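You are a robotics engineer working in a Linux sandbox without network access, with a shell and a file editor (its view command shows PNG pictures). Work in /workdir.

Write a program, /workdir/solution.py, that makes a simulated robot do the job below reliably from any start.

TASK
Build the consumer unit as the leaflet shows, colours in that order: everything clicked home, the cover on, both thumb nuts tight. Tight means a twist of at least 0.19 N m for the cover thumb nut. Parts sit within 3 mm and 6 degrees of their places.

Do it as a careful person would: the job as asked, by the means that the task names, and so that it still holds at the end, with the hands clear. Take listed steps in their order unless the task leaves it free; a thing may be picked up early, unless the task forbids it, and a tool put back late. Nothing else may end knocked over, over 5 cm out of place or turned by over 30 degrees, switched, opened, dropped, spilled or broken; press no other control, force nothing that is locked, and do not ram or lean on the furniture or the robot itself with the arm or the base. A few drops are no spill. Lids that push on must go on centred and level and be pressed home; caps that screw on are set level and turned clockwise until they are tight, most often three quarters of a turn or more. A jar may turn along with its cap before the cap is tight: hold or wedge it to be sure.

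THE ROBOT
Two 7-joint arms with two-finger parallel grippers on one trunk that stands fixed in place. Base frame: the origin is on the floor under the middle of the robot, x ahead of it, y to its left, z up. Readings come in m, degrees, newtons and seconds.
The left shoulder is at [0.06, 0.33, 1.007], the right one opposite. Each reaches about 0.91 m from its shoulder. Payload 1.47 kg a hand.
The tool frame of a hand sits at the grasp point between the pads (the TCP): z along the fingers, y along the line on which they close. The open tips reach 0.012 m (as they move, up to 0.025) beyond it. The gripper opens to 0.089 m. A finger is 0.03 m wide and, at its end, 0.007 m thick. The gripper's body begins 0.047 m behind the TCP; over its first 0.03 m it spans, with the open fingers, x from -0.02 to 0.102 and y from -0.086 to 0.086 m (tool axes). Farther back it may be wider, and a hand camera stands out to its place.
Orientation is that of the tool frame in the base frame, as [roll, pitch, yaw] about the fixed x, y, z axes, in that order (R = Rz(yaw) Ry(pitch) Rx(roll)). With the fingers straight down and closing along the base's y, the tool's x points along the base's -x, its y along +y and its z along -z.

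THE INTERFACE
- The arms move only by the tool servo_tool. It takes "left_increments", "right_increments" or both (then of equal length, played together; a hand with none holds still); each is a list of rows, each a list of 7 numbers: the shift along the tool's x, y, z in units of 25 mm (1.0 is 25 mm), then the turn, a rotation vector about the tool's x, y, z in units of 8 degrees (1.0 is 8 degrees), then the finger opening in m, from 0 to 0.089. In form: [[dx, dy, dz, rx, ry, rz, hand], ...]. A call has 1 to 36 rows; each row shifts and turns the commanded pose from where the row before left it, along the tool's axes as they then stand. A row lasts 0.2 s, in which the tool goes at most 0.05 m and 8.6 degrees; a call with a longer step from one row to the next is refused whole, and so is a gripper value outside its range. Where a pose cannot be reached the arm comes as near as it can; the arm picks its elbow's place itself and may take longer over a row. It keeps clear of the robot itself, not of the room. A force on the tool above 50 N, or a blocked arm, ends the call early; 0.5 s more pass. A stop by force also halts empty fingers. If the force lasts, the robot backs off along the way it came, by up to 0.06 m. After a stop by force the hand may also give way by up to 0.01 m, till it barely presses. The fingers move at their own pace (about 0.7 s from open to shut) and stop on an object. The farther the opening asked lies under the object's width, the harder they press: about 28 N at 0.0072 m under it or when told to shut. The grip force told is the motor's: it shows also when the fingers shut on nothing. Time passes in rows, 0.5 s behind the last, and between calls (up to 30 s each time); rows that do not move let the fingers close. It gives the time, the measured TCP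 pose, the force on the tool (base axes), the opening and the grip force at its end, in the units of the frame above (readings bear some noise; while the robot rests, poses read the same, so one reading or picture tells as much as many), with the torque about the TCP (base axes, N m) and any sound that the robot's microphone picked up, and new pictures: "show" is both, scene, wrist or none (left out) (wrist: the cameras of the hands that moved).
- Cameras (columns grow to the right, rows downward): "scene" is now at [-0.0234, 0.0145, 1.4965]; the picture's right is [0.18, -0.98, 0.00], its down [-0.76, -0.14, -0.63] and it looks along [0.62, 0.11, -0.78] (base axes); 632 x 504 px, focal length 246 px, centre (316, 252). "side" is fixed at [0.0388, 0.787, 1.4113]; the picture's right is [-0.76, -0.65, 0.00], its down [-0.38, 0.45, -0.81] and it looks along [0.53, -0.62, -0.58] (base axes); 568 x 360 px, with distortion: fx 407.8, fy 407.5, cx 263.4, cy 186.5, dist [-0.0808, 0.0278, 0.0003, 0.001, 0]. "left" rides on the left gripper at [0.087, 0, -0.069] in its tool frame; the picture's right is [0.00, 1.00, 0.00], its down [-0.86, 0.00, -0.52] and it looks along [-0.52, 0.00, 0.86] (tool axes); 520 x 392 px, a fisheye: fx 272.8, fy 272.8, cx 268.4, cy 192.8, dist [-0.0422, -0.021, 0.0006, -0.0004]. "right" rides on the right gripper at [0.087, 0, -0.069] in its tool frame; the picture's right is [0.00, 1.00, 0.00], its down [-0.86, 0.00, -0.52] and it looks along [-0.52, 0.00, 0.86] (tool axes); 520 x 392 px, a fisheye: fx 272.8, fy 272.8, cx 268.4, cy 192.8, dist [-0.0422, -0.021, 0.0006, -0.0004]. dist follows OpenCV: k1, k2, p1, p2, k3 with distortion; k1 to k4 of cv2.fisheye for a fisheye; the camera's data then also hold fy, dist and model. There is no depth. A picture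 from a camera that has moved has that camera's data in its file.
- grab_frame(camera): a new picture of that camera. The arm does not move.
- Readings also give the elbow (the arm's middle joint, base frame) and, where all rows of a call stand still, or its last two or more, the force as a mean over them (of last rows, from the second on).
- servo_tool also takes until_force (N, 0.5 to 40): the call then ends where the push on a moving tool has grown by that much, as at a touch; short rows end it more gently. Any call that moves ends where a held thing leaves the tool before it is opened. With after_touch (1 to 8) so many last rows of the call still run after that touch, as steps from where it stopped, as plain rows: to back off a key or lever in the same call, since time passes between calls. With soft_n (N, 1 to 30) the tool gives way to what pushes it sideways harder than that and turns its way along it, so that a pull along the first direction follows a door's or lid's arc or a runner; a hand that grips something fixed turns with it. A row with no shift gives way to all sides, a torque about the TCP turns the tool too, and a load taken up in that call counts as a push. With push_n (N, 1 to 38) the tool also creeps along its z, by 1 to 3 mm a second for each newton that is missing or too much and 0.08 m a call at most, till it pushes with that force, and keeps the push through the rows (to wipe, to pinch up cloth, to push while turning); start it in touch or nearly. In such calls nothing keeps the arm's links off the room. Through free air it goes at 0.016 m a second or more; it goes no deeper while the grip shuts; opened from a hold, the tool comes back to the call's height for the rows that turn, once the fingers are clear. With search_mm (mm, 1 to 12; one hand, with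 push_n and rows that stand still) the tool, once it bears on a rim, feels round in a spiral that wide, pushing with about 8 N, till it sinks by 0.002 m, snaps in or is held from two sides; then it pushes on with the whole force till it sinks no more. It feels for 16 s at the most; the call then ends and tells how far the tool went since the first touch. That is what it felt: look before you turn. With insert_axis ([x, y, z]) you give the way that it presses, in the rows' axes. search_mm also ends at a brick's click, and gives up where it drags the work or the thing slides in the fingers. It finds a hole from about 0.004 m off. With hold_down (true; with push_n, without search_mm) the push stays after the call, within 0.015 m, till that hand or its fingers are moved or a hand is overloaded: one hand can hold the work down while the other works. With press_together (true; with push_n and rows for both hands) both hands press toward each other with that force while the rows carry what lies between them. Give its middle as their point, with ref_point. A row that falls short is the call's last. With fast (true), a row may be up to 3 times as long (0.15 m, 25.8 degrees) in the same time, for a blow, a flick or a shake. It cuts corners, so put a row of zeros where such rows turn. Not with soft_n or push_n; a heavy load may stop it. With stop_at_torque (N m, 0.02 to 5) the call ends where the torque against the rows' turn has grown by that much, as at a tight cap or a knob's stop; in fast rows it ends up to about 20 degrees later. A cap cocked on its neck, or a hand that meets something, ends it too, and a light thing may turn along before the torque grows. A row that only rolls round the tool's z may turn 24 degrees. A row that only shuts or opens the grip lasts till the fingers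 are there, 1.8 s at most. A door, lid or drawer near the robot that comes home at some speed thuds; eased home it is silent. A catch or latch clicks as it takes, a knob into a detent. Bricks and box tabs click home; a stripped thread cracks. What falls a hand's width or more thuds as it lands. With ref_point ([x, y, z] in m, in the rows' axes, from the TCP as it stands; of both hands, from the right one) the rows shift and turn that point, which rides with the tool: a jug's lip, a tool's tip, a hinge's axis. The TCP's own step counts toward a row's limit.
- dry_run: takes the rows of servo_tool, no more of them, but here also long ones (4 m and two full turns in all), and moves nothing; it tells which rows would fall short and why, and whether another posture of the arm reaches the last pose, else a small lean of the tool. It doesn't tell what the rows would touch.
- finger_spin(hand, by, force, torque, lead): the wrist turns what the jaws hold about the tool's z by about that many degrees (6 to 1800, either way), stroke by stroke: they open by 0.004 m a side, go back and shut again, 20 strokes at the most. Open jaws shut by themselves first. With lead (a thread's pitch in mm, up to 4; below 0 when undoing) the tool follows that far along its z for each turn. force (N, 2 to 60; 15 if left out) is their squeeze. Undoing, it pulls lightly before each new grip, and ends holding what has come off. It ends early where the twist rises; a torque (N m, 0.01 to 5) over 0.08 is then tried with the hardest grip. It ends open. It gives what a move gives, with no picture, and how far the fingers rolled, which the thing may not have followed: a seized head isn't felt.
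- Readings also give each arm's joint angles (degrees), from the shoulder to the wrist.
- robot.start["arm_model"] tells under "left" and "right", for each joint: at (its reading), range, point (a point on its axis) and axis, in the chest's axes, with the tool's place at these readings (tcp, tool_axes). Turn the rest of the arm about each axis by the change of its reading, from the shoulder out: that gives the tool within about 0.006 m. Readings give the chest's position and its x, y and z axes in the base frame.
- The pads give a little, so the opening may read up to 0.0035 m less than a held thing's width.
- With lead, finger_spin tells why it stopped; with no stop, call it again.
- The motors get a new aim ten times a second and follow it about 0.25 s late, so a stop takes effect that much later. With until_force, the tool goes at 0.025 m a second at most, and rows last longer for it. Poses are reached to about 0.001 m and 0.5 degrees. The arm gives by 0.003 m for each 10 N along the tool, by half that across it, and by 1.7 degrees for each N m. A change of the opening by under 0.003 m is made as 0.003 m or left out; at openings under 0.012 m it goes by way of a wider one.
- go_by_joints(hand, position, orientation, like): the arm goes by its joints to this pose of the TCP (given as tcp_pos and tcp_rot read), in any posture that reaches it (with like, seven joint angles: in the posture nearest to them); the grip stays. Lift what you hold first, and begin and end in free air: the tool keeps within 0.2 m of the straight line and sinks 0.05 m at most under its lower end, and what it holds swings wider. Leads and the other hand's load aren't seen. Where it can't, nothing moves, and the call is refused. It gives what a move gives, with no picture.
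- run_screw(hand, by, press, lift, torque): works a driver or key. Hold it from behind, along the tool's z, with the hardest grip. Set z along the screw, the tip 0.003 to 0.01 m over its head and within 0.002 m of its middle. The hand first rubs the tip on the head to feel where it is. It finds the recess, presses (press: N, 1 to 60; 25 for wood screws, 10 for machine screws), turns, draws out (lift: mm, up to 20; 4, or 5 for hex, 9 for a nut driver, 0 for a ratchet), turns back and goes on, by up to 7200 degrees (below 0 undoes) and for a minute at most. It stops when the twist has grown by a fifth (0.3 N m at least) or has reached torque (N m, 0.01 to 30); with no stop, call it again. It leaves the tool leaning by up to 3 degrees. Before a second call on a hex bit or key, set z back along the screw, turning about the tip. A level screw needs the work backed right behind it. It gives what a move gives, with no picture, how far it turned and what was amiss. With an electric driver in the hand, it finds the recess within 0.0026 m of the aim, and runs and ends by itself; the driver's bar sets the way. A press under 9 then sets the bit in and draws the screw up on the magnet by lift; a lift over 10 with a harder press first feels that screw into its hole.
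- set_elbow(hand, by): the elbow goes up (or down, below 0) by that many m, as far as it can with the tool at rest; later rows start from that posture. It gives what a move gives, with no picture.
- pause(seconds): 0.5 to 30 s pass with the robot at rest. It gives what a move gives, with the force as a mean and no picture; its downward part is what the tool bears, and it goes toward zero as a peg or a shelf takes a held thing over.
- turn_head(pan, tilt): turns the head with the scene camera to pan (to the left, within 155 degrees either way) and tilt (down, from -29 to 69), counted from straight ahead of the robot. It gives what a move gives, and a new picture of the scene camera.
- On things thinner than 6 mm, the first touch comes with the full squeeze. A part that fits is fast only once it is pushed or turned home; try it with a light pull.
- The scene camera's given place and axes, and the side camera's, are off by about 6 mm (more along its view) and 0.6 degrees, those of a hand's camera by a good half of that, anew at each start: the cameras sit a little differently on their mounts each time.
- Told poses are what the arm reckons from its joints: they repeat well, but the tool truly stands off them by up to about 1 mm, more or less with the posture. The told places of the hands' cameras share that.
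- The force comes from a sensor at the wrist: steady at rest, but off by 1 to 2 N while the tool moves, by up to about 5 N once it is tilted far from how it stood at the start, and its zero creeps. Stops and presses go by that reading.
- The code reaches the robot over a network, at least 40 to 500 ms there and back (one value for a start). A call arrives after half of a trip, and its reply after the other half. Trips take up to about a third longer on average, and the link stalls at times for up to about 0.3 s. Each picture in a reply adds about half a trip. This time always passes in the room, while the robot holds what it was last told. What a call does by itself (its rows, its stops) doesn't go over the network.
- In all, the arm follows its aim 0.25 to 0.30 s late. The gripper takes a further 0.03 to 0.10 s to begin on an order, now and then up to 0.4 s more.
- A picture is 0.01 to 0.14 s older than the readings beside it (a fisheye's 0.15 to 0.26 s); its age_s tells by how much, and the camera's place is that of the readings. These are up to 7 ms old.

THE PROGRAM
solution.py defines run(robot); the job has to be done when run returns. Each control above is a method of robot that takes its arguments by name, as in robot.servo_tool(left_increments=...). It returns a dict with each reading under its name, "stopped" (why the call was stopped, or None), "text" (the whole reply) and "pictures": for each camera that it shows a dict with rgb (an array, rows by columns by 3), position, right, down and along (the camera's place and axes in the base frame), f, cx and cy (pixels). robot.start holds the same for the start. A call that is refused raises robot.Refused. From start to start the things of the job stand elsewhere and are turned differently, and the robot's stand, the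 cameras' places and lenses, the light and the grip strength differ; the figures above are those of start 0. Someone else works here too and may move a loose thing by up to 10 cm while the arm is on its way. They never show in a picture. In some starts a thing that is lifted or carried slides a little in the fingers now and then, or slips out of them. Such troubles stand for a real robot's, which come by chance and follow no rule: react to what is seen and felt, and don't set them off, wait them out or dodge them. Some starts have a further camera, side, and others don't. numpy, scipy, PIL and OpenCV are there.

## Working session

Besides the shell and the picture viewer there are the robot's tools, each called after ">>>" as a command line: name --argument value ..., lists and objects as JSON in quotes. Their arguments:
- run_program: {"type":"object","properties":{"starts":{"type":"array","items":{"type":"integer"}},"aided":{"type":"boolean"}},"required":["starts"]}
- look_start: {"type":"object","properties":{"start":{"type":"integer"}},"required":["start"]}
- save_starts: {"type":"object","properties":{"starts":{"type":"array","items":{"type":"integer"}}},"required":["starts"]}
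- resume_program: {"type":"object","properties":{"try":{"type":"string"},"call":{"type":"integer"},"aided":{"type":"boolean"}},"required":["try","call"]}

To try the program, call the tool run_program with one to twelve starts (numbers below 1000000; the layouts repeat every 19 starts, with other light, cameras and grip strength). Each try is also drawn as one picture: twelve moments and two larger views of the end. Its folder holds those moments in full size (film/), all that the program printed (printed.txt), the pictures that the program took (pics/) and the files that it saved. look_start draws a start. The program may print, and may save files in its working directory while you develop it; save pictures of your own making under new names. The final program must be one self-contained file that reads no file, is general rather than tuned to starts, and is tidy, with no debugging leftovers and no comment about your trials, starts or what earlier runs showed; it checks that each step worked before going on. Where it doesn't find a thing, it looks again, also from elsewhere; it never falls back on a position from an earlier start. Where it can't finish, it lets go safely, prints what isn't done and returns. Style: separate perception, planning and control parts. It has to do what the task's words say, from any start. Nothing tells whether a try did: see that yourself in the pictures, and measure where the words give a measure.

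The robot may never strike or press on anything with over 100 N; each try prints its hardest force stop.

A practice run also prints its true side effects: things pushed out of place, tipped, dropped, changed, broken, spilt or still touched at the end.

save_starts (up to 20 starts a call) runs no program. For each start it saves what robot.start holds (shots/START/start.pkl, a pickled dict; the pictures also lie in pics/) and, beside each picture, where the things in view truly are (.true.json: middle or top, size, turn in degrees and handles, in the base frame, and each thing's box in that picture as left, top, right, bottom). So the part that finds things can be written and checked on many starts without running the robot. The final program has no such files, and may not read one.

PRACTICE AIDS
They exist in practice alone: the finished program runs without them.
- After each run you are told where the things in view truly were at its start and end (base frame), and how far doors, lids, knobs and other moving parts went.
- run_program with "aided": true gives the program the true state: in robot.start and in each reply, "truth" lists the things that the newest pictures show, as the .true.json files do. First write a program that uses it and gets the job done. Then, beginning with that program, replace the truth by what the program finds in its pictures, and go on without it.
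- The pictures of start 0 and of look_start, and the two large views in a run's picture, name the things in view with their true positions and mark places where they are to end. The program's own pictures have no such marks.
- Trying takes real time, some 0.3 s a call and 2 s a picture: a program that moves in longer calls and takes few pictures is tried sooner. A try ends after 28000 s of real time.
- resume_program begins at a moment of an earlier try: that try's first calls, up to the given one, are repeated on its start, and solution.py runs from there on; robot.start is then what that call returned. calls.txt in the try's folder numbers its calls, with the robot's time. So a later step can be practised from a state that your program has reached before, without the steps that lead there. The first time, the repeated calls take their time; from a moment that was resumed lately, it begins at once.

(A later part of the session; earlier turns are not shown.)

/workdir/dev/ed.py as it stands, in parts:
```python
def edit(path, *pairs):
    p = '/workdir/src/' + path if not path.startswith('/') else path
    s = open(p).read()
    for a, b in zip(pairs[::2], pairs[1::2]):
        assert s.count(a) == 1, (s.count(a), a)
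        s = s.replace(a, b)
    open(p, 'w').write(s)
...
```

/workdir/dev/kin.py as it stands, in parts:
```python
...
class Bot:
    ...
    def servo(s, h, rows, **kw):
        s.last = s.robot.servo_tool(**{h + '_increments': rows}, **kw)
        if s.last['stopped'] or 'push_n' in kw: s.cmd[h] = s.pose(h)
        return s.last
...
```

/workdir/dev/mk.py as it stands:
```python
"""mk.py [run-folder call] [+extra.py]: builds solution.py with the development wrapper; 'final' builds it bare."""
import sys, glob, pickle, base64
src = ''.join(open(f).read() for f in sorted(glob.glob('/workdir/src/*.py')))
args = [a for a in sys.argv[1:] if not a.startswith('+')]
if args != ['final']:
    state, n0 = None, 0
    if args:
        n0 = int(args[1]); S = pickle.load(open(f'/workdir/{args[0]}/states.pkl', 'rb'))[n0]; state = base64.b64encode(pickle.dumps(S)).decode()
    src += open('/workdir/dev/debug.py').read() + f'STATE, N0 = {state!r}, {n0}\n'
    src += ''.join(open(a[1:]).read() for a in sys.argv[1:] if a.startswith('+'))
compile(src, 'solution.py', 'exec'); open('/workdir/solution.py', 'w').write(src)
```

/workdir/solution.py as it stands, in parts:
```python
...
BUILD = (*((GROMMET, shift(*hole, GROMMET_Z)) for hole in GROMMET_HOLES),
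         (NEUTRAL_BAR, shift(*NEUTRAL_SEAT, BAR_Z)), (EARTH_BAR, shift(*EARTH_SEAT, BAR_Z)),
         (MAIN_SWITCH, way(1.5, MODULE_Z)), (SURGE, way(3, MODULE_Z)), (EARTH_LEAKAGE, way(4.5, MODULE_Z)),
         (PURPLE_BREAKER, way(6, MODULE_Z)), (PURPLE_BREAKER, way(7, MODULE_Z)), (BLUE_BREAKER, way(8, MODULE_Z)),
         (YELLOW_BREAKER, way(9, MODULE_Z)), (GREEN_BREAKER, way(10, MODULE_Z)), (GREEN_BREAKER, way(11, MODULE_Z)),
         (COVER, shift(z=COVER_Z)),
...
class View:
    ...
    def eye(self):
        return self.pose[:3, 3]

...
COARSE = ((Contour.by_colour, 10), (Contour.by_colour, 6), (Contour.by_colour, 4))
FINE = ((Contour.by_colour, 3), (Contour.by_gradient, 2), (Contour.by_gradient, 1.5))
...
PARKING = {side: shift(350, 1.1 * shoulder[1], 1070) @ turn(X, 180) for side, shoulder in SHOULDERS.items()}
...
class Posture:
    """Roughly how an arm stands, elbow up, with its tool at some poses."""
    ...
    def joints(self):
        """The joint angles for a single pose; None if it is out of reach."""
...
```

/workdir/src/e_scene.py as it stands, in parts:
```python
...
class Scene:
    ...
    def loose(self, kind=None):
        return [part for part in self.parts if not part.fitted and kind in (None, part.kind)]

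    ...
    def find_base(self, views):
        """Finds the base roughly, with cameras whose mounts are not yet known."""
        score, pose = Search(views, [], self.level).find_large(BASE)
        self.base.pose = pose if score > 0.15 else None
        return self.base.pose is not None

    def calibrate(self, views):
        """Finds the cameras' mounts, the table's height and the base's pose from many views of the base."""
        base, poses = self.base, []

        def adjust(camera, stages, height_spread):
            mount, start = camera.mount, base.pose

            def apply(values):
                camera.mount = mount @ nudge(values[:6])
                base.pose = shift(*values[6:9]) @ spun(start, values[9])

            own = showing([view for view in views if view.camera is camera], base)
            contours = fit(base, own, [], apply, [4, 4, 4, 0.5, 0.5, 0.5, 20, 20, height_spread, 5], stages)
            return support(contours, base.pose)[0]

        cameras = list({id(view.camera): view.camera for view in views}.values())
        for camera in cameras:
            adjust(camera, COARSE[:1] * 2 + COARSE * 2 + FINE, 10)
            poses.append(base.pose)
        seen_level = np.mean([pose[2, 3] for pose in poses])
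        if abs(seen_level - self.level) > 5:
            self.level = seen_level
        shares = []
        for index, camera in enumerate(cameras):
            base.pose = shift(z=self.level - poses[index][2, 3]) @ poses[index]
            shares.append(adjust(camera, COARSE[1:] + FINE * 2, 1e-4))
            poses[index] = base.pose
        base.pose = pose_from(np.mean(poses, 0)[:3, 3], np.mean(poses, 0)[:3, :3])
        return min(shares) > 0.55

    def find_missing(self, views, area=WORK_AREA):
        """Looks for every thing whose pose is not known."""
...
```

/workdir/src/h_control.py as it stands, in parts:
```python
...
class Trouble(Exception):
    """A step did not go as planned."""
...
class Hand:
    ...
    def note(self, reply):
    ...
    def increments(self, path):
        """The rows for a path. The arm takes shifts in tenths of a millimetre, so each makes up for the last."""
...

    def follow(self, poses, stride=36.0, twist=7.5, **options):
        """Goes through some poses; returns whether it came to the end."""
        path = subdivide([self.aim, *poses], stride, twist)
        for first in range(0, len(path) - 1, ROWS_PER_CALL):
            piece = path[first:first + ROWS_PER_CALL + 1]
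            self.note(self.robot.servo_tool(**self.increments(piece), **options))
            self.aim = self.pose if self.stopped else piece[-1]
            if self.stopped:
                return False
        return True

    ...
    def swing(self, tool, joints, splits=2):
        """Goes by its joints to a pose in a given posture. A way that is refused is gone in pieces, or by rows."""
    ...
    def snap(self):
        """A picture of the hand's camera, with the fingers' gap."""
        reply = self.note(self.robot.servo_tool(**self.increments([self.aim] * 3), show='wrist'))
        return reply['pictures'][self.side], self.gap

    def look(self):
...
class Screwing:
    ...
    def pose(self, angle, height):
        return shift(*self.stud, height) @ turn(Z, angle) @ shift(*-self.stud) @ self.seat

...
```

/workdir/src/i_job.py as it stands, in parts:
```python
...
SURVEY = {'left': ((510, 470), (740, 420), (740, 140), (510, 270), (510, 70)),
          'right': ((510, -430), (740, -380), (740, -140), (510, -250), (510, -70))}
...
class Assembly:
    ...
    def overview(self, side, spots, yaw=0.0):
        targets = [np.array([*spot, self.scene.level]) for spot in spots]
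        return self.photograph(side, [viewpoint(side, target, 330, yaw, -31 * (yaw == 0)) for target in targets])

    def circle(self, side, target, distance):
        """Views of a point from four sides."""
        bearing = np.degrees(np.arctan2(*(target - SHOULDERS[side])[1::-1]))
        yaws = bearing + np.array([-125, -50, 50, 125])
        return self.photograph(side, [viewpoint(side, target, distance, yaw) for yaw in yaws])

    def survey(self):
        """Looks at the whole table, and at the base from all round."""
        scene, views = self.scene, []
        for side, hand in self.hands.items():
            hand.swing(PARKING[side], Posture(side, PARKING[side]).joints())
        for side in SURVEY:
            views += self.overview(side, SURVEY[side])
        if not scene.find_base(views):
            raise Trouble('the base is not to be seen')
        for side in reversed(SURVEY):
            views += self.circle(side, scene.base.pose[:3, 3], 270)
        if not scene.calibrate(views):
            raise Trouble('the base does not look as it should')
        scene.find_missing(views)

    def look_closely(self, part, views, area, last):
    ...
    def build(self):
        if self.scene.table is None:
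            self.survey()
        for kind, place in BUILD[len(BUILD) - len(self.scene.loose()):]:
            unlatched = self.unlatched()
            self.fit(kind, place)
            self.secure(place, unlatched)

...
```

```bash
cd /workdir && export OMP_NUM_THREADS=1 OPENBLAS_NUM_THREADS=1 && cp -r src src_034 && cat dev/ed.py && python - <<'EOF'
exec(open('dev/ed.py').read())
edit('i_job.py',
'''        """Looks at the whole table, and at the base from all round."""
        scene, views = self.scene, []
        for side, hand in self.hands.items():
            hand.swing(PARKING[side], Posture(side, PARKING[side]).joints())
        for side in SURVEY:
            views += self.overview(side, SURVEY[side])
        if not scene.find_base(views):
            raise Trouble('the base is not to be seen')
        for side in reversed(SURVEY):
            views += self.circle(side, scene.base.pose[:3, 3], 270)
        if not scene.calibrate(views):
            raise Trouble('the base does not look as it should')
        scene.find_missing(views)
''',
'''        """Looks at the whole table, and at the base from all round; from other sides if the base is not made out."""
        scene = self.scene
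        for side, hand in self.hands.items():
            hand.swing(PARKING[side], Posture(side, PARKING[side]).joints())
        for yaw in (0, 70, -70):
            views = [view for side in SURVEY for view in self.overview(side, SURVEY[side], yaw)]
            if scene.find_base(views):
                for side in reversed(SURVEY):
                    views += self.circle(side, scene.base.pose[:3, 3], 270)
                if scene.calibrate(views):
                    return scene.find_missing(views)
        raise Trouble('the base is not to be seen')
''',
'''        if self.scene.table is None:
            self.survey()
        for kind, place in BUILD[len(BUILD) - len(self.scene.loose()):]:
''',
'''        self.survey()
        for kind, place in BUILD:
''')
edit('e_scene.py',
'''        for camera in cameras:
            adjust(camera, COARSE[:1] * 2 + COARSE * 2 + FINE, 10)
''',
'''        for camera in cameras:
            camera.mount = np.eye(4)
            adjust(camera, COARSE[:1] * 2 + COARSE * 2 + FINE, 10)
''')
edit('h_control.py',
'''    def follow(self, poses, stride=36.0, twist=7.5, **options):
''',
'''    def servo(self, path, **options):
        try:
            return self.note(self.robot.servo_tool(**self.increments(path), **options))
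        except self.robot.Refused as refusal:
            raise Trouble(f'a move was refused ({refusal})') from refusal

    def follow(self, poses, stride=36.0, twist=7.5, **options):
''',
'''            self.note(self.robot.servo_tool(**self.increments(piece), **options))
''',
'''            self.servo(piece, **options)
''',
'''        reply = self.note(self.robot.servo_tool(**self.increments([self.aim] * 3), show='wrist'))
        return reply['pictures'][self.side], self.gap
''',
'''        pictures = self.servo([self.aim] * 3, show='wrist')['pictures']
        return pictures[self.side], self.gap
''')
EOF
awk 'length>120' src/*.py; python dev/mk.py final && python -m pyflakes solution.py 2>&1 | head; wc -l solution.py; grep -n -i "debug\|truth\|pickle\|open(\|start [0-9]\|trial\b" solution.py | head -20
```

```text
def edit(path, *pairs):
    p = '/workdir/src/' + path if not path.startswith('/') else path
    s = open(p).read()
    for a, b in zip(pairs[::2], pairs[1::2]):
        assert s.count(a) == 1, (s.count(a), a)
        s = s.replace(a, b)
    open(p, 'w').write(s)
def between(path, a, b, new):
    p = '/workdir/src/' + path; s = open(p).read(); i = s.index(a); j = s.index(b, i + 1) if b else len(s)
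    open(p, 'w').write(s[:i] + new + s[j:])
python3.13: No module named pyflakes
2375 solution.py
725:        def travel(trial):
726:            apply(trial)
```

>>> run_program --starts '[94,95,96,97,98,99,100,101,102,103]'

```text
start 94: the program ran to its end; ended at 1967 s after 903 calls; force stops 0; side effects: none; picture: runs/035_start94/film.png
truly, at the start (base frame, m): consumer unit cover middle [0.645, 0.537, 0.761], turned 174.0 degrees; main switch module middle [0.616, -0.293, 0.758], turned -126.0 degrees; surge module middle [0.476, -0.305, 0.749], turned -178.0 degrees; earth leakage module middle [0.768, -0.31, 0.758], turned -123.0 degrees; purple breaker middle [0.649, -0.095, 0.778], turned -66.0 degrees; purple breaker middle [0.512, -0.023, 0.778], turned -125.0 degrees; blue breaker middle [0.738, -0.034, 0.778], turned -102.0 degrees; yellow breaker middle [0.583, -0.187, 0.778], turned -57.0 degrees; green breaker middle [0.621, -0.026, 0.778], turned -94.0 degrees; green breaker middle [0.499, -0.097, 0.778], turned -89.0 degrees; neutral bar middle [0.483, 0.076, 0.747], turned 106.0 degrees; earth bar middle [0.569, 0.15, 0.747], turned -61.0 degrees; cable grommet middle [0.535, 0.272, 0.751], turned -24.0 degrees; cable grommet middle [0.824, 0.308, 0.751], turned 68.0 degrees; blanking plate middle [0.467, -0.177, 0.75], turned 121.0 degrees; cover thumb nut middle [0.547, 0.059, 0.747], turned -62.0 degrees
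truly, at the end (base frame, m): consumer unit cover middle [0.695, 0.185, 0.788], turned -90.0 degrees; main switch module middle [0.683, 0.284, 0.793], turned -90.0 degrees; surge module middle [0.683, 0.257, 0.788], turned -90.0 degrees; earth leakage module middle [0.683, 0.23, 0.793], turned -90.0 degrees; purple breaker middle [0.683, 0.185, 0.793], turned -90.0 degrees; purple breaker middle [0.683, 0.203, 0.793], turned -90.0 degrees; blue breaker middle [0.683, 0.167, 0.793], turned -90.0 degrees; yellow breaker middle [0.683, 0.149, 0.793], turned -90.0 degrees; green breaker middle [0.683, 0.113, 0.793], turned -90.0 degrees; green breaker middle [0.683, 0.131, 0.793], turned -91.0 degrees; neutral bar middle [0.757, 0.263, 0.76], turned -90.0 degrees; earth bar middle [0.757, 0.157, 0.76], turned -90.0 degrees; cable grommet middle [0.62, 0.215, 0.752], turned -24.0 degrees; cable grommet middle [0.62, 0.145, 0.752], turned 80.0 degrees; blanking plate middle [0.684, 0.095, 0.811], turned 90.0 degrees; cover thumb nut middle [0.761, 0.065, 0.816], turned -48.0 degrees

start 95: the program ran to its end; ended at 1818 s after 865 calls; force stops 0; side effects: none; picture: runs/035_start95/film.png
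truly, at the start (base frame, m): consumer unit cover middle [0.676, 0.469, 0.761], turned -16.0 degrees; main switch module middle [0.856, -0.23, 0.758], turned 140.0 degrees; surge module middle [0.746, -0.32, 0.749], turned -78.0 degrees; earth leakage module middle [0.598, -0.271, 0.758], turned -102.0 degrees; purple breaker middle [0.654, -0.14, 0.778], turned -91.0 degrees; purple breaker middle [0.598, -0.038, 0.778], turned -103.0 degrees; blue breaker middle [0.769, -0.136, 0.778], turned -99.0 degrees; yellow breaker middle [0.705, -0.194, 0.778], turned -99.0 degrees; green breaker middle [0.585, -0.102, 0.778], turned -95.0 degrees; green breaker middle [0.535, -0.146, 0.778], turned -89.0 degrees; neutral bar middle [0.558, 0.076, 0.747], turned -169.0 degrees; earth bar middle [0.524, 0.244, 0.747], turned -156.0 degrees; cable grommet middle [0.51, -0.212, 0.751], turned -174.0 degrees; cable grommet middle [0.502, 0.157, 0.751], turned 69.0 degrees; blanking plate middle [0.649, -0.351, 0.75], turned 117.0 degrees; cover thumb nut middle [0.457, 0.388, 0.747], turned 21.0 degrees
truly, at the end (base frame, m): consumer unit cover middle [0.695, 0.135, 0.788], turned -90.0 degrees; main switch module middle [0.683, 0.234, 0.793], turned -90.0 degrees; surge module middle [0.683, 0.207, 0.788], turned -90.0 degrees; earth leakage module middle [0.683, 0.18, 0.793], turned -90.0 degrees; purple breaker middle [0.683, 0.135, 0.793], turned -90.0 degrees; purple breaker middle [0.683, 0.153, 0.793], turned -90.0 degrees; blue breaker middle [0.683, 0.117, 0.793], turned -90.0 degrees; yellow breaker middle [0.683, 0.1, 0.793], turned -90.0 degrees; green breaker middle [0.683, 0.063, 0.793], turned -90.0 degrees; green breaker middle [0.683, 0.082, 0.793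], turned -90.0 degrees; neutral bar middle [0.757, 0.213, 0.76], turned -90.0 degrees; earth bar middle [0.757, 0.107, 0.76], turned 90.0 degrees; cable grommet middle [0.62, 0.095, 0.752], turned 141.0 degrees; cable grommet middle [0.62, 0.165, 0.752], turned 35.0 degrees; blanking plate middle [0.683, 0.027, 0.811], turned -90.0 degrees; cover thumb nut middle [0.623, 0.255, 0.816], turned -8.0 degrees

start 96: the program ran to its end; ended at 2288 s after 1117 calls; force stops 0; side effects: none; picture: runs/035_start96/film.png
truly, at the start (base frame, m): consumer unit cover middle [0.638, 0.415, 0.761], turned -82.0 degrees; main switch module middle [0.822, -0.086, 0.778], turned 155.0 degrees; surge module middle [0.836, -0.312, 0.749], turned -57.0 degrees; earth leakage module middle [0.631, -0.409, 0.758], turned 79.0 degrees; purple breaker middle [0.639, -0.232, 0.778], turned -100.0 degrees; purple breaker middle [0.522, -0.194, 0.778], turned -74.0 degrees; blue breaker middle [0.808, -0.198, 0.778], turned -109.0 degrees; yellow breaker middle [0.699, -0.286, 0.778], turned -97.0 degrees; green breaker middle [0.645, -0.189, 0.778], turned -93.0 degrees; green breaker middle [0.585, -0.281, 0.778], turned -87.0 degrees; neutral bar middle [0.51, -0.018, 0.747], turned -76.0 degrees; earth bar middle [0.707, -0.142, 0.747], turned -168.0 degrees; cable grommet middle [0.721, -0.211, 0.751], turned -102.0 degrees; cable grommet middle [0.749, -0.348, 0.751], turned -109.0 degrees; blanking plate middle [0.742, -0.432, 0.75], turned -39.0 degrees; cover thumb nut middle [0.469, 0.067, 0.747], turned 131.0 degrees
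truly, at the end (base frame, m): consumer unit cover middle [0.695, 0.034, 0.788], turned -90.0 degrees; main switch module middle [0.683, 0.134, 0.793], turned -90.0 degrees; surge module middle [0.683, 0.107, 0.788], turned -90.0 degrees; earth leakage module middle [0.683, 0.08, 0.793], turned -90.0 degrees; purple breaker middle [0.683, 0.053, 0.793], turned -90.0 degrees; purple breaker middle [0.683, 0.035, 0.793], turned -90.0 degrees; blue breaker middle [0.683, 0.016, 0.793], turned -90.0 degrees; yellow breaker middle [0.683, -0.001, 0.793], turned -90.0 degrees; green breaker middle [0.683, -0.019, 0.793], turned -90.0 degrees; green breaker middle [0.683, -0.037, 0.793], turned -90.0 degrees; neutral bar middle [0.757, 0.113, 0.76], turned 90.0 degrees; earth bar middle [0.757, 0.007, 0.76], turned 90.0 degrees; cable grommet middle [0.62, -0.005, 0.752], turned -132.0 degrees; cable grommet middle [0.62, 0.065, 0.752], turned -5.0 degrees; blanking plate middle [0.683, -0.074, 0.811], turned 90.0 degrees; cover thumb nut middle [0.623, 0.155, 0.816], turned 105.0 degrees

start 97: the program ran to its end; ended at 1438 s after 720 calls; force stops 0; side effects: none; picture: runs/035_start97/film.png
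truly, at the start (base frame, m): consumer unit cover middle [0.667, 0.457, 0.761], turned 179.0 degrees; main switch module middle [0.774, -0.162, 0.758], turned -179.0 degrees; surge module middle [0.713, -0.355, 0.749], turned 2.0 degrees; earth leakage module middle [0.831, -0.416, 0.758], turned -113.0 degrees; purple breaker middle [0.636, -0.233, 0.778], turned -86.0 degrees; purple breaker middle [0.513, -0.189, 0.778], turned -68.0 degrees; blue breaker middle [0.763, -0.23, 0.778], turned -93.0 degrees; yellow breaker middle [0.716, -0.282, 0.778], turned -90.0 degrees; green breaker middle [0.614, -0.173, 0.778], turned -108.0 degrees; green breaker middle [0.526, -0.24, 0.778], turned -90.0 degrees; neutral bar middle [0.518, 0.086, 0.747], turned 169.0 degrees; earth bar middle [0.503, -0.056, 0.747], turned -9.0 degrees; cable grommet middle [0.588, 0.2, 0.751], turned -145.0 degrees; cable grommet middle [0.507, -0.36, 0.751], turned 148.0 degrees; blanking plate middle [0.497, -0.299, 0.75], turned -116.0 degrees; cover thumb nut middle [0.781, 0.28, 0.747], turned -99.0 degrees
truly, at the end (base frame, m): consumer unit cover middle [0.695, 0.035, 0.788], turned -90.0 degrees; main switch module middle [0.683, 0.134, 0.793], turned -90.0 degrees; surge module middle [0.683, 0.106, 0.788], turned -90.0 degrees; earth leakage module middle [0.683, 0.08, 0.793], turned -90.0 degrees; purple breaker middle [0.683, 0.053, 0.793], turned -90.0 degrees; purple breaker middle [0.683, 0.035, 0.793], turned -90.0 degrees; blue breaker middle [0.683, 0.017, 0.793], turned -90.0 degrees; yellow breaker middle [0.683, -0.001, 0.793], turned -90.0 degrees; green breaker middle [0.683, -0.037, 0.793], turned -90.0 degrees; green breaker middle [0.683, -0.019,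 0.793], turned -90.0 degrees; neutral bar middle [0.757, 0.113, 0.76], turned 90.0 degrees; earth bar middle [0.757, 0.007, 0.76], turned 90.0 degrees; cable grommet middle [0.62, 0.065, 0.752], turned -85.0 degrees; blanking plate middle [0.683, -0.073, 0.811], turned -90.0 degrees; cover thumb nut middle [0.761, -0.085, 0.816], turned -51.0 degrees; blanking plate middle [0.683, -0.055, 0.811], turned -90.0 degrees

start 98: the program ran to its end; ended at 1717 s after 744 calls; force stops 0; side effects: none; picture: runs/035_start98/film.png
truly, at the start (base frame, m): consumer unit cover middle [0.67, 0.416, 0.761], turned 5.0 degrees; main switch module middle [0.817, 0.01, 0.778], turned -12.0 degrees; surge module middle [0.605, -0.36, 0.749], turned 156.0 degrees; earth leakage module middle [0.467, -0.304, 0.758], turned 80.0 degrees; purple breaker middle [0.629, -0.184, 0.778], turned -101.0 degrees; purple breaker middle [0.541, -0.14, 0.778], turned -92.0 degrees; blue breaker middle [0.806, -0.17, 0.778], turned -102.0 degrees; yellow breaker middle [0.662, -0.241, 0.778], turned -113.0 degrees; green breaker middle [0.706, -0.126, 0.778], turned -78.0 degrees; green breaker middle [0.521, -0.204, 0.778], turned -85.0 degrees; neutral bar middle [0.484, 0.229, 0.747], turned -69.0 degrees; earth bar middle [0.781, 0.263, 0.747], turned -17.0 degrees; cable grommet middle [0.534, -0.094, 0.751], turned -158.0 degrees; cable grommet middle [0.532, 0.155, 0.751], turned -77.0 degrees; blanking plate middle [0.786, -0.343, 0.75], turned 42.0 degrees; cover thumb nut middle [0.525, 0.077, 0.747], turned 117.0 degrees
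truly, at the end (base frame, m): consumer unit cover middle [0.695, 0.085, 0.788], turned -90.0 degrees; main switch module middle [0.683, 0.184, 0.793], turned -90.0 degrees; surge module middle [0.683, 0.157, 0.788], turned -90.0 degrees; earth leakage module middle [0.683, 0.13, 0.793], turned -90.0 degrees; purple breaker middle [0.683, 0.085, 0.793], turned -90.0 degrees; purple breaker middle [0.683, 0.103, 0.793], turned -90.0 degrees; blue breaker middle [0.683, 0.067, 0.793], turned -90.0 degrees; yellow breaker middle [0.683, 0.049, 0.793], turned -90.0 degrees; green breaker middle [0.683, 0.013, 0.793], turned -90.0 degrees; green breaker middle [0.683, 0.031, 0.793], turned -90.0 degrees; neutral bar middle [0.757, 0.163, 0.76], turned 90.0 degrees; earth bar middle [0.757, 0.057, 0.76], turned 90.0 degrees; cable grommet middle [0.62, 0.045, 0.752], turned -68.0 degrees; cable grommet middle [0.62, 0.115, 0.752], turned -77.0 degrees; blanking plate middle [0.683, -0.023, 0.811], turned 90.0 degrees; cover thumb nut middle [0.623, 0.205, 0.816], turned 83.0 degrees

start 99: the program ran to its end; ended at 1487 s after 749 calls; force stops 1, the hardest at 50 N; side effects: none; picture: runs/035_start99/film.png
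truly, at the start (base frame, m): consumer unit cover middle [0.609, 0.296, 0.761], turned -148.0 degrees; main switch module middle [0.735, -0.228, 0.758], turned -23.0 degrees; surge module middle [0.533, -0.171, 0.774], turned 15.0 degrees; earth leakage module middle [0.673, -0.457, 0.758], turned 81.0 degrees; purple breaker middle [0.589, -0.316, 0.778], turned -88.0 degrees; purple breaker middle [0.449, -0.169, 0.778], turned -95.0 degrees; blue breaker middle [0.722, -0.343, 0.778], turned -57.0 degrees; yellow breaker middle [0.579, -0.377, 0.778], turned -102.0 degrees; green breaker middle [0.595, -0.241, 0.778], turned -85.0 degrees; green breaker middle [0.492, -0.264, 0.778], turned -94.0 degrees; neutral bar middle [0.525, -0.007, 0.747], turned 110.0 degrees; earth bar middle [0.441, 0.081, 0.747], turned -59.0 degrees; cable grommet middle [0.769, -0.075, 0.751], turned 132.0 degrees; cable grommet middle [0.779, -0.143, 0.751], turned -88.0 degrees; blanking plate middle [0.487, -0.397, 0.75], turned -172.0 degrees; cover thumb nut middle [0.426, -0.097, 0.747], turned 149.0 degrees
truly, at the end (base frame, m): consumer unit cover middle [0.646, -0.014, 0.788], turned -90.0 degrees; main switch module middle [0.633, 0.084, 0.793], turned -89.0 degrees; surge module middle [0.633, 0.057, 0.788], turned -90.0 degrees; earth leakage module middle [0.633, 0.03, 0.793], turned -90.0 degrees; purple breaker middle [0.633, 0.003, 0.793], turned -90.0 degrees; purple breaker middle [0.633, -0.015, 0.793], turned -90.0 degrees; blue breaker middle [0.633, -0.033, 0.793], turned -90.0 degrees; yellow breaker middle [0.633, -0.051, 0.793], turned -90.0 degrees; green breaker middle [0.633, -0.087, 0.793], turned -90.0 degrees; green breaker middle [0.633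, -0.069, 0.793], turned -90.0 degrees; neutral bar middle [0.707, 0.063, 0.76], turned -90.0 degrees; earth bar middle [0.707, -0.043, 0.76], turned 90.0 degrees; cable grommet middle [0.57, -0.055, 0.752], turned 117.0 degrees; cable grommet middle [0.57, 0.015, 0.752], turned -103.0 degrees; blanking plate middle [0.634, -0.104, 0.811], turned -89.0 degrees; cover thumb nut middle [0.573, 0.105, 0.816], turned 115.0 degrees

start 100: the program ran to its end; ended at 1480 s after 673 calls; force stops 0; side effects: none; picture: runs/035_start100/film.png
truly, at the start (base frame, m): consumer unit cover middle [0.674, 0.481, 0.761], turned 42.0 degrees; main switch module middle [0.704, -0.128, 0.778], turned -6.0 degrees; surge module middle [0.752, -0.386, 0.749], turned -6.0 degrees; earth leakage module middle [0.49, -0.417, 0.758], turned -164.0 degrees; purple breaker middle [0.586, -0.18, 0.778], turned -67.0 degrees; purple breaker middle [0.475, -0.08, 0.778], turned -105.0 degrees; blue breaker middle [0.721, -0.207, 0.778], turned -76.0 degrees; yellow breaker middle [0.511, -0.238, 0.778], turned -101.0 degrees; green breaker middle [0.586, -0.111, 0.778], turned -83.0 degrees; green breaker middle [0.458, -0.16, 0.778], turned -114.0 degrees; neutral bar middle [0.444, 0.266, 0.747], turned -175.0 degrees; earth bar middle [0.528, 0.096, 0.747], turned -80.0 degrees; cable grommet middle [0.797, 0.033, 0.751], turned -118.0 degrees; cable grommet middle [0.786, -0.268, 0.751], turned 16.0 degrees; blanking plate middle [0.678, -0.267, 0.75], turned -60.0 degrees; cover thumb nut middle [0.504, 0.022, 0.747], turned 25.0 degrees
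truly, at the end (base frame, m): consumer unit cover middle [0.645, 0.084, 0.788], turned -90.0 degrees; main switch module middle [0.633, 0.184, 0.793], turned -90.0 degrees; surge module middle [0.633, 0.157, 0.788], turned -90.0 degrees; earth leakage module middle [0.633, 0.13, 0.793], turned -90.0 degrees; purple breaker middle [0.633, 0.085, 0.793], turned -90.0 degrees; purple breaker middle [0.633, 0.103, 0.793], turned -91.0 degrees; blue breaker middle [0.633, 0.067, 0.793], turned -90.0 degrees; yellow breaker middle [0.633, 0.049, 0.793], turned -90.0 degrees; green breaker middle [0.633, 0.03, 0.793], turned -90.0 degrees; green breaker middle [0.633, 0.012, 0.793], turned -90.0 degrees; neutral bar middle [0.707, 0.163, 0.76], turned 90.0 degrees; earth bar middle [0.707, 0.057, 0.76], turned 90.0 degrees; cable grommet middle [0.57, 0.045, 0.752], turned -103.0 degrees; cable grommet middle [0.57, 0.115, 0.752], turned 16.0 degrees; blanking plate middle [0.633, -0.006, 0.811], turned 91.0 degrees; cover thumb nut middle [0.573, 0.205, 0.816], turned 7.0 degrees

start 101: the program ran to its end; ended at 1583 s after 732 calls; force stops 2, the hardest at 50 N; side effects: none; picture: runs/035_start101/film.png
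truly, at the start (base frame, m): consumer unit cover middle [0.698, 0.526, 0.761], turned -121.0 degrees; main switch module middle [0.504, -0.288, 0.758], turned -114.0 degrees; surge module middle [0.747, -0.282, 0.749], turned 112.0 degrees; earth leakage module middle [0.881, -0.118, 0.758], turned -78.0 degrees; purple breaker middle [0.628, -0.123, 0.778], turned -76.0 degrees; purple breaker middle [0.502, -0.075, 0.778], turned -74.0 degrees; blue breaker middle [0.748, -0.197, 0.778], turned -99.0 degrees; yellow breaker middle [0.643, -0.174, 0.778], turned -99.0 degrees; green breaker middle [0.655, -0.078, 0.778], turned -91.0 degrees; green breaker middle [0.522, -0.154, 0.778], turned -91.0 degrees; neutral bar middle [0.52, 0.069, 0.747], turned 155.0 degrees; earth bar middle [0.457, 0.17, 0.747], turned -119.0 degrees; cable grommet middle [0.559, -0.019, 0.751], turned 107.0 degrees; cable grommet middle [0.748, -0.1, 0.751], turned -45.0 degrees; blanking plate middle [0.641, -0.26, 0.75], turned -111.0 degrees; cover thumb nut middle [0.519, 0.253, 0.747], turned -49.0 degrees
truly, at the end (base frame, m): consumer unit cover middle [0.695, 0.134, 0.788], turned -90.0 degrees; main switch module middle [0.683, 0.234, 0.793], turned -90.0 degrees; surge module middle [0.683, 0.207, 0.788], turned -90.0 degrees; earth leakage module middle [0.683, 0.18, 0.793], turned -90.0 degrees; purple breaker middle [0.683, 0.135, 0.793], turned -90.0 degrees; purple breaker middle [0.683, 0.153, 0.793], turned -90.0 degrees; blue breaker middle [0.683, 0.117, 0.793], turned -90.0 degrees; yellow breaker middle [0.683, 0.099, 0.793], turned -90.0 degrees; green breaker middle [0.683, 0.063, 0.793], turned -90.0 degrees; green breaker middle [0.683, 0.081,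 0.793], turned -90.0 degrees; neutral bar middle [0.757, 0.213, 0.76], turned -90.0 degrees; earth bar middle [0.757, 0.107, 0.76], turned 90.0 degrees; cable grommet middle [0.62, 0.165, 0.752], turned 92.0 degrees; cable grommet middle [0.62, 0.095, 0.752], turned -59.0 degrees; blanking plate middle [0.683, 0.026, 0.811], turned -90.0 degrees; cover thumb nut middle [0.623, 0.255, 0.816], turned -79.0 degrees

start 102: the program ran to its end; ended at 1871 s after 874 calls; force stops 0; side effects: none; picture: runs/035_start102/film.png
truly, at the start (base frame, m): consumer unit cover middle [0.775, 0.353, 0.761], turned 165.0 degrees; main switch module middle [0.618, -0.466, 0.758], turned -124.0 degrees; surge module middle [0.874, -0.358, 0.749], turned -74.0 degrees; earth leakage module middle [0.467, -0.368, 0.758], turned 91.0 degrees; purple breaker middle [0.597, -0.299, 0.778], turned -79.0 degrees; purple breaker middle [0.461, -0.2, 0.778], turned -119.0 degrees; blue breaker middle [0.702, -0.303, 0.778], turned -90.0 degrees; yellow breaker middle [0.599, -0.372, 0.778], turned -88.0 degrees; green breaker middle [0.571, -0.233, 0.778], turned -95.0 degrees; green breaker middle [0.472, -0.286, 0.778], turned -80.0 degrees; neutral bar middle [0.504, 0.086, 0.747], turned 104.0 degrees; earth bar middle [0.478, -0.016, 0.747], turned -146.0 degrees; cable grommet middle [0.665, -0.241, 0.751], turned 178.0 degrees; cable grommet middle [0.506, -0.528, 0.751], turned -179.0 degrees; blanking plate middle [0.747, -0.368, 0.75], turned -69.0 degrees; cover thumb nut middle [0.476, 0.251, 0.747], turned -88.0 degrees
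truly, at the end (base frame, m): consumer unit cover middle [0.645, -0.015, 0.788], turned -90.0 degrees; main switch module middle [0.633, 0.084, 0.793], turned -90.0 degrees; surge module middle [0.633, 0.057, 0.788], turned -90.0 degrees; earth leakage module middle [0.633, 0.03, 0.793], turned -90.0 degrees; purple breaker middle [0.633, 0.003, 0.793], turned -90.0 degrees; purple breaker middle [0.633, -0.015, 0.793], turned -90.0 degrees; blue breaker middle [0.633, -0.033, 0.793], turned -90.0 degrees; yellow breaker middle [0.633, -0.051, 0.793], turned -90.0 degrees; green breaker middle [0.633, -0.087, 0.793], turned -90.0 degrees; green breaker middle [0.633, -0.069, 0.793], turned -90.0 degrees; neutral bar middle [0.707, 0.063, 0.76], turned 90.0 degrees; earth bar middle [0.707, -0.043, 0.76], turned 90.0 degrees; cable grommet middle [0.57, -0.055, 0.752], turned 119.0 degrees; cable grommet middle [0.57, 0.015, 0.752], turned -179.0 degrees; blanking plate middle [0.633, -0.105, 0.811], turned 90.0 degrees; cover thumb nut middle [0.711, -0.135, 0.816], turned 132.0 degrees

start 103: the program ran to its end; ended at 1697 s after 731 calls; force stops 0; side effects: none; picture: runs/035_start103/film.png
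truly, at the start (base frame, m): consumer unit cover middle [0.75, 0.39, 0.761], turned 3.0 degrees; main switch module middle [0.595, -0.552, 0.758], turned -79.0 degrees; surge module middle [0.801, -0.381, 0.749], turned 2.0 degrees; earth leakage module middle [0.671, -0.384, 0.758], turned 155.0 degrees; purple breaker middle [0.584, -0.277, 0.778], turned -90.0 degrees; purple breaker middle [0.478, -0.158, 0.778], turned -104.0 degrees; blue breaker middle [0.728, -0.289, 0.778], turned -81.0 degrees; yellow breaker middle [0.586, -0.351, 0.778], turned -98.0 degrees; green breaker middle [0.606, -0.236, 0.778], turned -97.0 degrees; green breaker middle [0.481, -0.211, 0.778], turned -78.0 degrees; neutral bar middle [0.669, 0.234, 0.747], turned -172.0 degrees; earth bar middle [0.524, 0.143, 0.747], turned -86.0 degrees; cable grommet middle [0.456, 0.118, 0.751], turned 87.0 degrees; cable grommet middle [0.759, -0.02, 0.751], turned 57.0 degrees; blanking plate middle [0.449, -0.373, 0.75], turned -35.0 degrees; cover thumb nut middle [0.509, -0.352, 0.747], turned -158.0 degrees
truly, at the end (base frame, m): consumer unit cover middle [0.646, -0.016, 0.788], turned -90.0 degrees; main switch module middle [0.633, 0.084, 0.793], turned -90.0 degrees; surge module middle [0.633, 0.057, 0.788], turned -90.0 degrees; earth leakage module middle [0.633, 0.03, 0.793], turned -90.0 degrees; purple breaker middle [0.633, 0.003, 0.793], turned -90.0 degrees; purple breaker middle [0.633, -0.015, 0.793], turned -90.0 degrees; blue breaker middle [0.633, -0.033, 0.793], turned -90.0 degrees; yellow breaker middle [0.633, -0.051, 0.793], turned -90.0 degrees; green breaker middle [0.633, -0.087, 0.793], turned -90.0 degrees; green breaker middle [0.633, -0.069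, 0.793], turned -90.0 degrees; neutral bar middle [0.707, 0.063, 0.76], turned 90.0 degrees; earth bar middle [0.707, -0.043, 0.76], turned 90.0 degrees; cable grommet middle [0.57, 0.015, 0.752], turned 87.0 degrees; cable grommet middle [0.57, -0.055, 0.752], turned 57.0 degrees; blanking plate middle [0.634, -0.124, 0.811], turned -90.0 degrees; cover thumb nut middle [0.711, -0.135, 0.816], turned -110.0 degrees
```

```bash
cd /workdir; for d in runs/035_*; do echo "== $d: $(cat $d/printed.txt | wc -c) printed"; cat $d/printed.txt | head -5; done; ls runs/035_start99 runs/035_start99/film; head -5 runs/035_start99/calls.txt | cut -c1-300; grep -n -i "stop" runs/035_start99/calls.txt | head -3 | cut -c1-300
```

```text
== runs/035_start100: 0 printed
== runs/035_start101: 0 printed
== runs/035_start102: 0 printed
== runs/035_start103: 0 printed
== runs/035_start94: 0 printed
== runs/035_start95: 0 printed
== runs/035_start96: 0 printed
== runs/035_start97: 0 printed
== runs/035_start98: 0 printed
== runs/035_start99: 0 printed
runs/035_start99:
calls.txt
film
film.png
pics
printed.txt
solution.py

runs/035_start99/film:
00_0s.png
01_36s.png
02_117s.png
03_165s.png
04_239s.png
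05_333s.png
06_534s.png
07_733s.png
08_907s.png
09_1062s.png
10_1311s.png
11_1487s.png
1 1.1 s pause
2 4.5 s go_by_joints
3 7.7 s go_by_joints
4 9.7 s go_by_joints
5 11.0 s servo_tool
```

View /workdir/runs/035_start99/film.png

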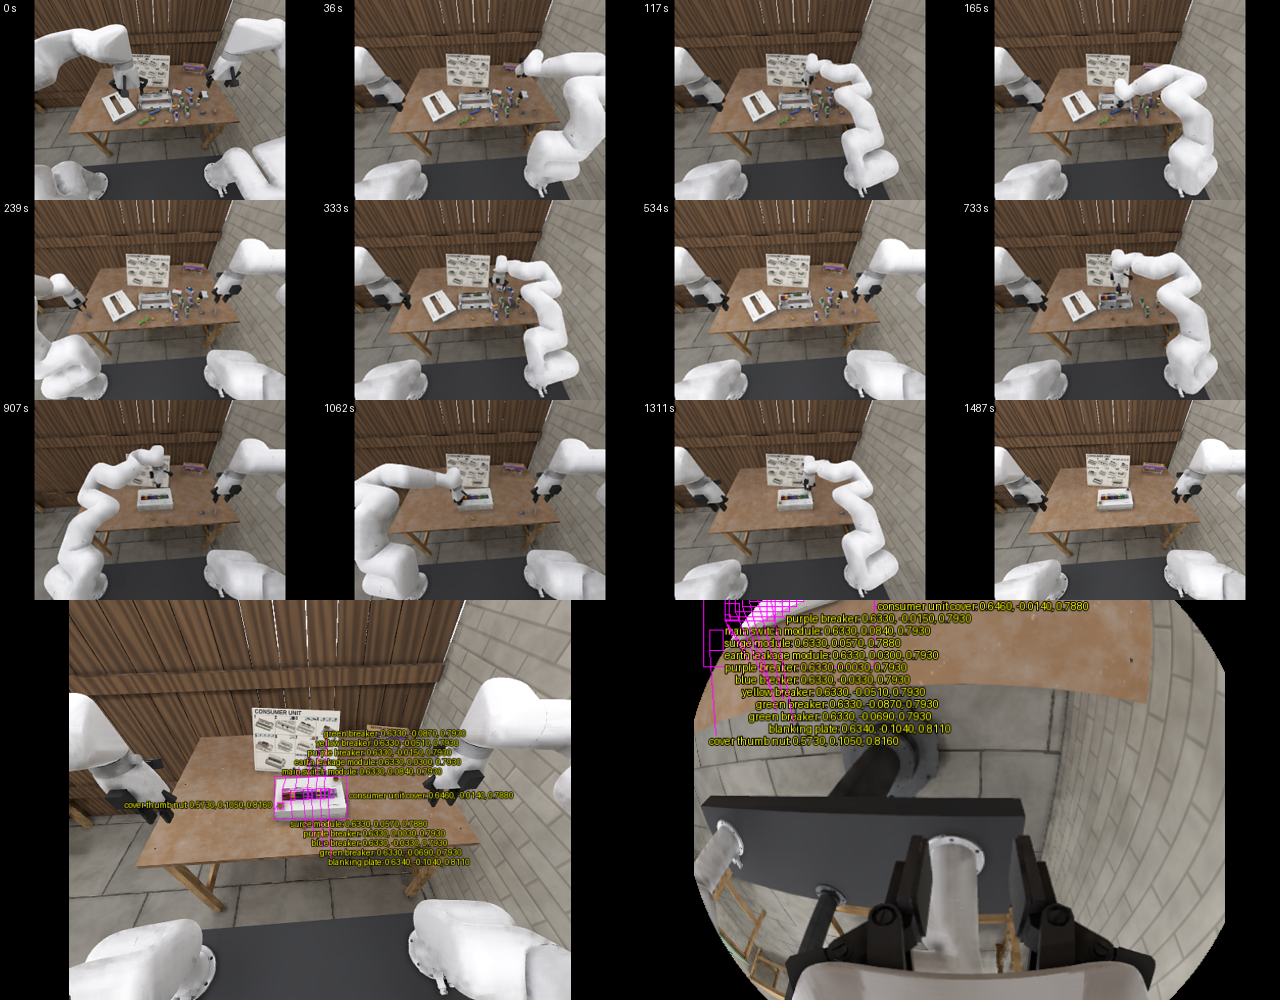

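```bash
cd /workdir && ls runs/035_start99/pics | head -8; ls runs/035_start99/pics | wc -l; ls runs/035_start99/pics | tail -6; awk '{print $4}' runs/035_start99/calls.txt | sort | uniq -c; awk 'NF>4' runs/035_start99/calls.txt | head; python - <<'EOF'
import cv2, glob, numpy as np
tiles=[]
for n in range(94,104):
    f=sorted(glob.glob(f'runs/035_start{n}/film/*.png'))[-1]; im=cv2.imread(f)
    g=im.min(2).astype(float); h,w=g.shape
    # crop round the unit: the saturated row of modules
    hsv=cv2.cvtColor(im,cv2.COLOR_BGR2HSV); m=((hsv[...,1]>110)&(hsv[...,0]>35)&(hsv[...,0]<130)&(hsv[...,2]>60)).astype(np.uint8); m[:int(h*.42)]=0; m[int(h*.62):]=0
    ys,xs=np.nonzero(m); cx,cy=int(np.median(xs)),int(np.median(ys))
    c=im[cy-32:cy+38,cx-65:cx+50]; c=cv2.resize(c,None,fx=3.5,fy=3.5,interpolation=cv2.INTER_CUBIC); cv2.putText(c,str(n),(5,22),0,0.7,(0,255,255),2); tiles.append(c)
tiles+= [tiles[0]*0]*2
cv2.imwrite('v/a.png',np.vstack([np.hstack(tiles[i:i+3]) for i in range(0,12,3)]))
EOF
```

```text
000_left.json
000_left.png
000_right.json
000_right.png
000_scene.json
000_scene.png
000_side.json
000_side.png
154
773_right.json
773_right.png
789_right.json
789_right.png
795_right.json
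795_right.png
    123 go_by_joints
      1 pause
    622 servo_tool
```

View /workdir/v/a.png

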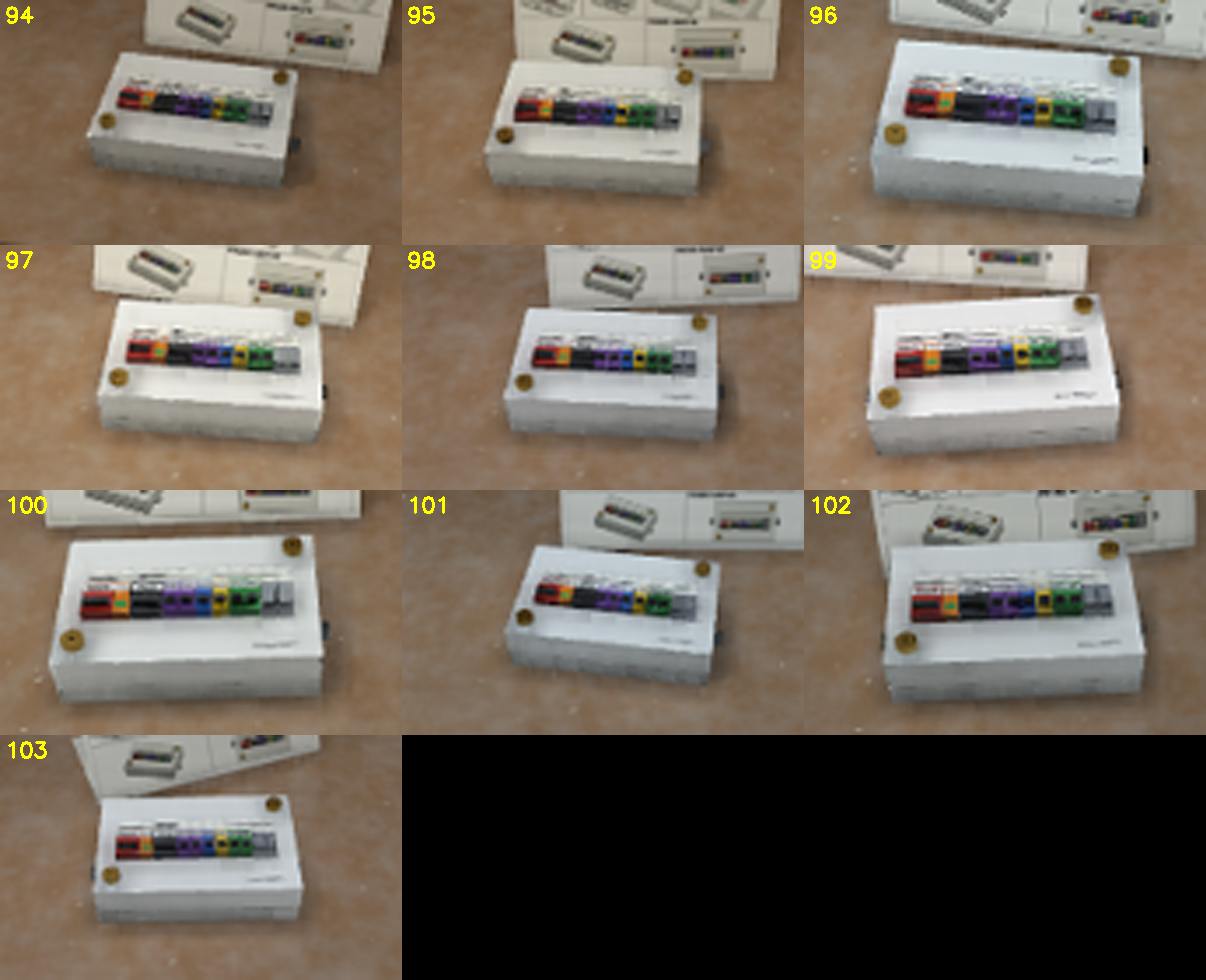

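```bash
cd /workdir && export OMP_NUM_THREADS=1 OPENBLAS_NUM_THREADS=1 && cp solution.py data/solution_035.py && rm -rf src_035 && cp -r src src_035 && python dev/mk.py
```

```text
(no output)
```

>>> run_program --starts '[99,101]' --aided true

```text
start 99: the program ran to its end; ended at 1663 s after 879 calls; force stops 0; side effects: none; picture: runs/036_start99/film.png
truly, at the start (base frame, m): consumer unit cover middle [0.609, 0.296, 0.761], turned -148.0 degrees; main switch module middle [0.735, -0.228, 0.758], turned -23.0 degrees; surge module middle [0.533, -0.171, 0.774], turned 15.0 degrees; earth leakage module middle [0.673, -0.457, 0.758], turned 81.0 degrees; purple breaker middle [0.589, -0.316, 0.778], turned -88.0 degrees; purple breaker middle [0.449, -0.169, 0.778], turned -95.0 degrees; blue breaker middle [0.722, -0.343, 0.778], turned -57.0 degrees; yellow breaker middle [0.579, -0.377, 0.778], turned -102.0 degrees; green breaker middle [0.595, -0.241, 0.778], turned -85.0 degrees; green breaker middle [0.492, -0.264, 0.778], turned -94.0 degrees; neutral bar middle [0.525, -0.007, 0.747], turned 110.0 degrees; earth bar middle [0.441, 0.081, 0.747], turned -59.0 degrees; cable grommet middle [0.769, -0.075, 0.751], turned 132.0 degrees; cable grommet middle [0.779, -0.143, 0.751], turned -88.0 degrees; blanking plate middle [0.487, -0.397, 0.75], turned -172.0 degrees; cover thumb nut middle [0.426, -0.097, 0.747], turned 149.0 degrees
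truly, at the end (base frame, m): consumer unit cover middle [0.645, -0.015, 0.788], turned -90.0 degrees; main switch module middle [0.633, 0.084, 0.793], turned -90.0 degrees; surge module middle [0.633, 0.057, 0.788], turned -90.0 degrees; earth leakage module middle [0.633, 0.03, 0.793], turned -90.0 degrees; purple breaker middle [0.633, 0.003, 0.793], turned -90.0 degrees; purple breaker middle [0.633, -0.015, 0.793], turned -90.0 degrees; blue breaker middle [0.633, -0.033, 0.793], turned -90.0 degrees; yellow breaker middle [0.634, -0.051, 0.793], turned -90.0 degrees; green breaker middle [0.633, -0.069, 0.793], turned -90.0 degrees; green breaker middle [0.633, -0.087, 0.793], turned -90.0 degrees; neutral bar middle [0.707, 0.063, 0.76], turned -90.0 degrees; earth bar middle [0.707, -0.043, 0.76], turned 90.0 degrees; cable grommet middle [0.57, -0.055, 0.752], turned 118.0 degrees; cable grommet middle [0.57, 0.015, 0.752], turned -103.0 degrees; blanking plate middle [0.634, -0.105, 0.811], turned -90.0 degrees; cover thumb nut middle [0.573, 0.105, 0.816], turned 114.0 degrees

start 101: the program ran to its end; ended at 1606 s after 742 calls; force stops 1, the hardest at 50 N; side effects: none; picture: runs/036_start101/film.png
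truly, at the start (base frame, m): consumer unit cover middle [0.698, 0.526, 0.761], turned -121.0 degrees; main switch module middle [0.504, -0.288, 0.758], turned -114.0 degrees; surge module middle [0.747, -0.282, 0.749], turned 112.0 degrees; earth leakage module middle [0.881, -0.118, 0.758], turned -78.0 degrees; purple breaker middle [0.628, -0.123, 0.778], turned -76.0 degrees; purple breaker middle [0.502, -0.075, 0.778], turned -74.0 degrees; blue breaker middle [0.748, -0.197, 0.778], turned -99.0 degrees; yellow breaker middle [0.643, -0.174, 0.778], turned -99.0 degrees; green breaker middle [0.655, -0.078, 0.778], turned -91.0 degrees; green breaker middle [0.522, -0.154, 0.778], turned -91.0 degrees; neutral bar middle [0.52, 0.069, 0.747], turned 155.0 degrees; earth bar middle [0.457, 0.17, 0.747], turned -119.0 degrees; cable grommet middle [0.559, -0.019, 0.751], turned 107.0 degrees; cable grommet middle [0.748, -0.1, 0.751], turned -45.0 degrees; blanking plate middle [0.641, -0.26, 0.75], turned -111.0 degrees; cover thumb nut middle [0.519, 0.253, 0.747], turned -49.0 degrees
truly, at the end (base frame, m): consumer unit cover middle [0.695, 0.134, 0.788], turned -90.0 degrees; main switch module middle [0.683, 0.234, 0.793], turned -90.0 degrees; surge module middle [0.683, 0.207, 0.788], turned -90.0 degrees; earth leakage module middle [0.683, 0.18, 0.793], turned -90.0 degrees; purple breaker middle [0.683, 0.135, 0.793], turned -90.0 degrees; purple breaker middle [0.683, 0.153, 0.793], turned -90.0 degrees; blue breaker middle [0.683, 0.117, 0.793], turned -90.0 degrees; yellow breaker middle [0.683, 0.099, 0.793], turned -90.0 degrees; green breaker middle [0.683, 0.063, 0.793], turned -90.0 degrees; green breaker middle [0.683, 0.081,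 0.793], turned -90.0 degrees; neutral bar middle [0.757, 0.213, 0.76], turned -90.0 degrees; earth bar middle [0.757, 0.107, 0.76], turned 90.0 degrees; cable grommet middle [0.62, 0.165, 0.752], turned 92.0 degrees; cable grommet middle [0.62, 0.095, 0.752], turned -59.0 degrees; blanking plate middle [0.684, 0.026, 0.811], turned -90.0 degrees; cover thumb nut middle [0.623, 0.255, 0.816], turned -75.0 degrees
```

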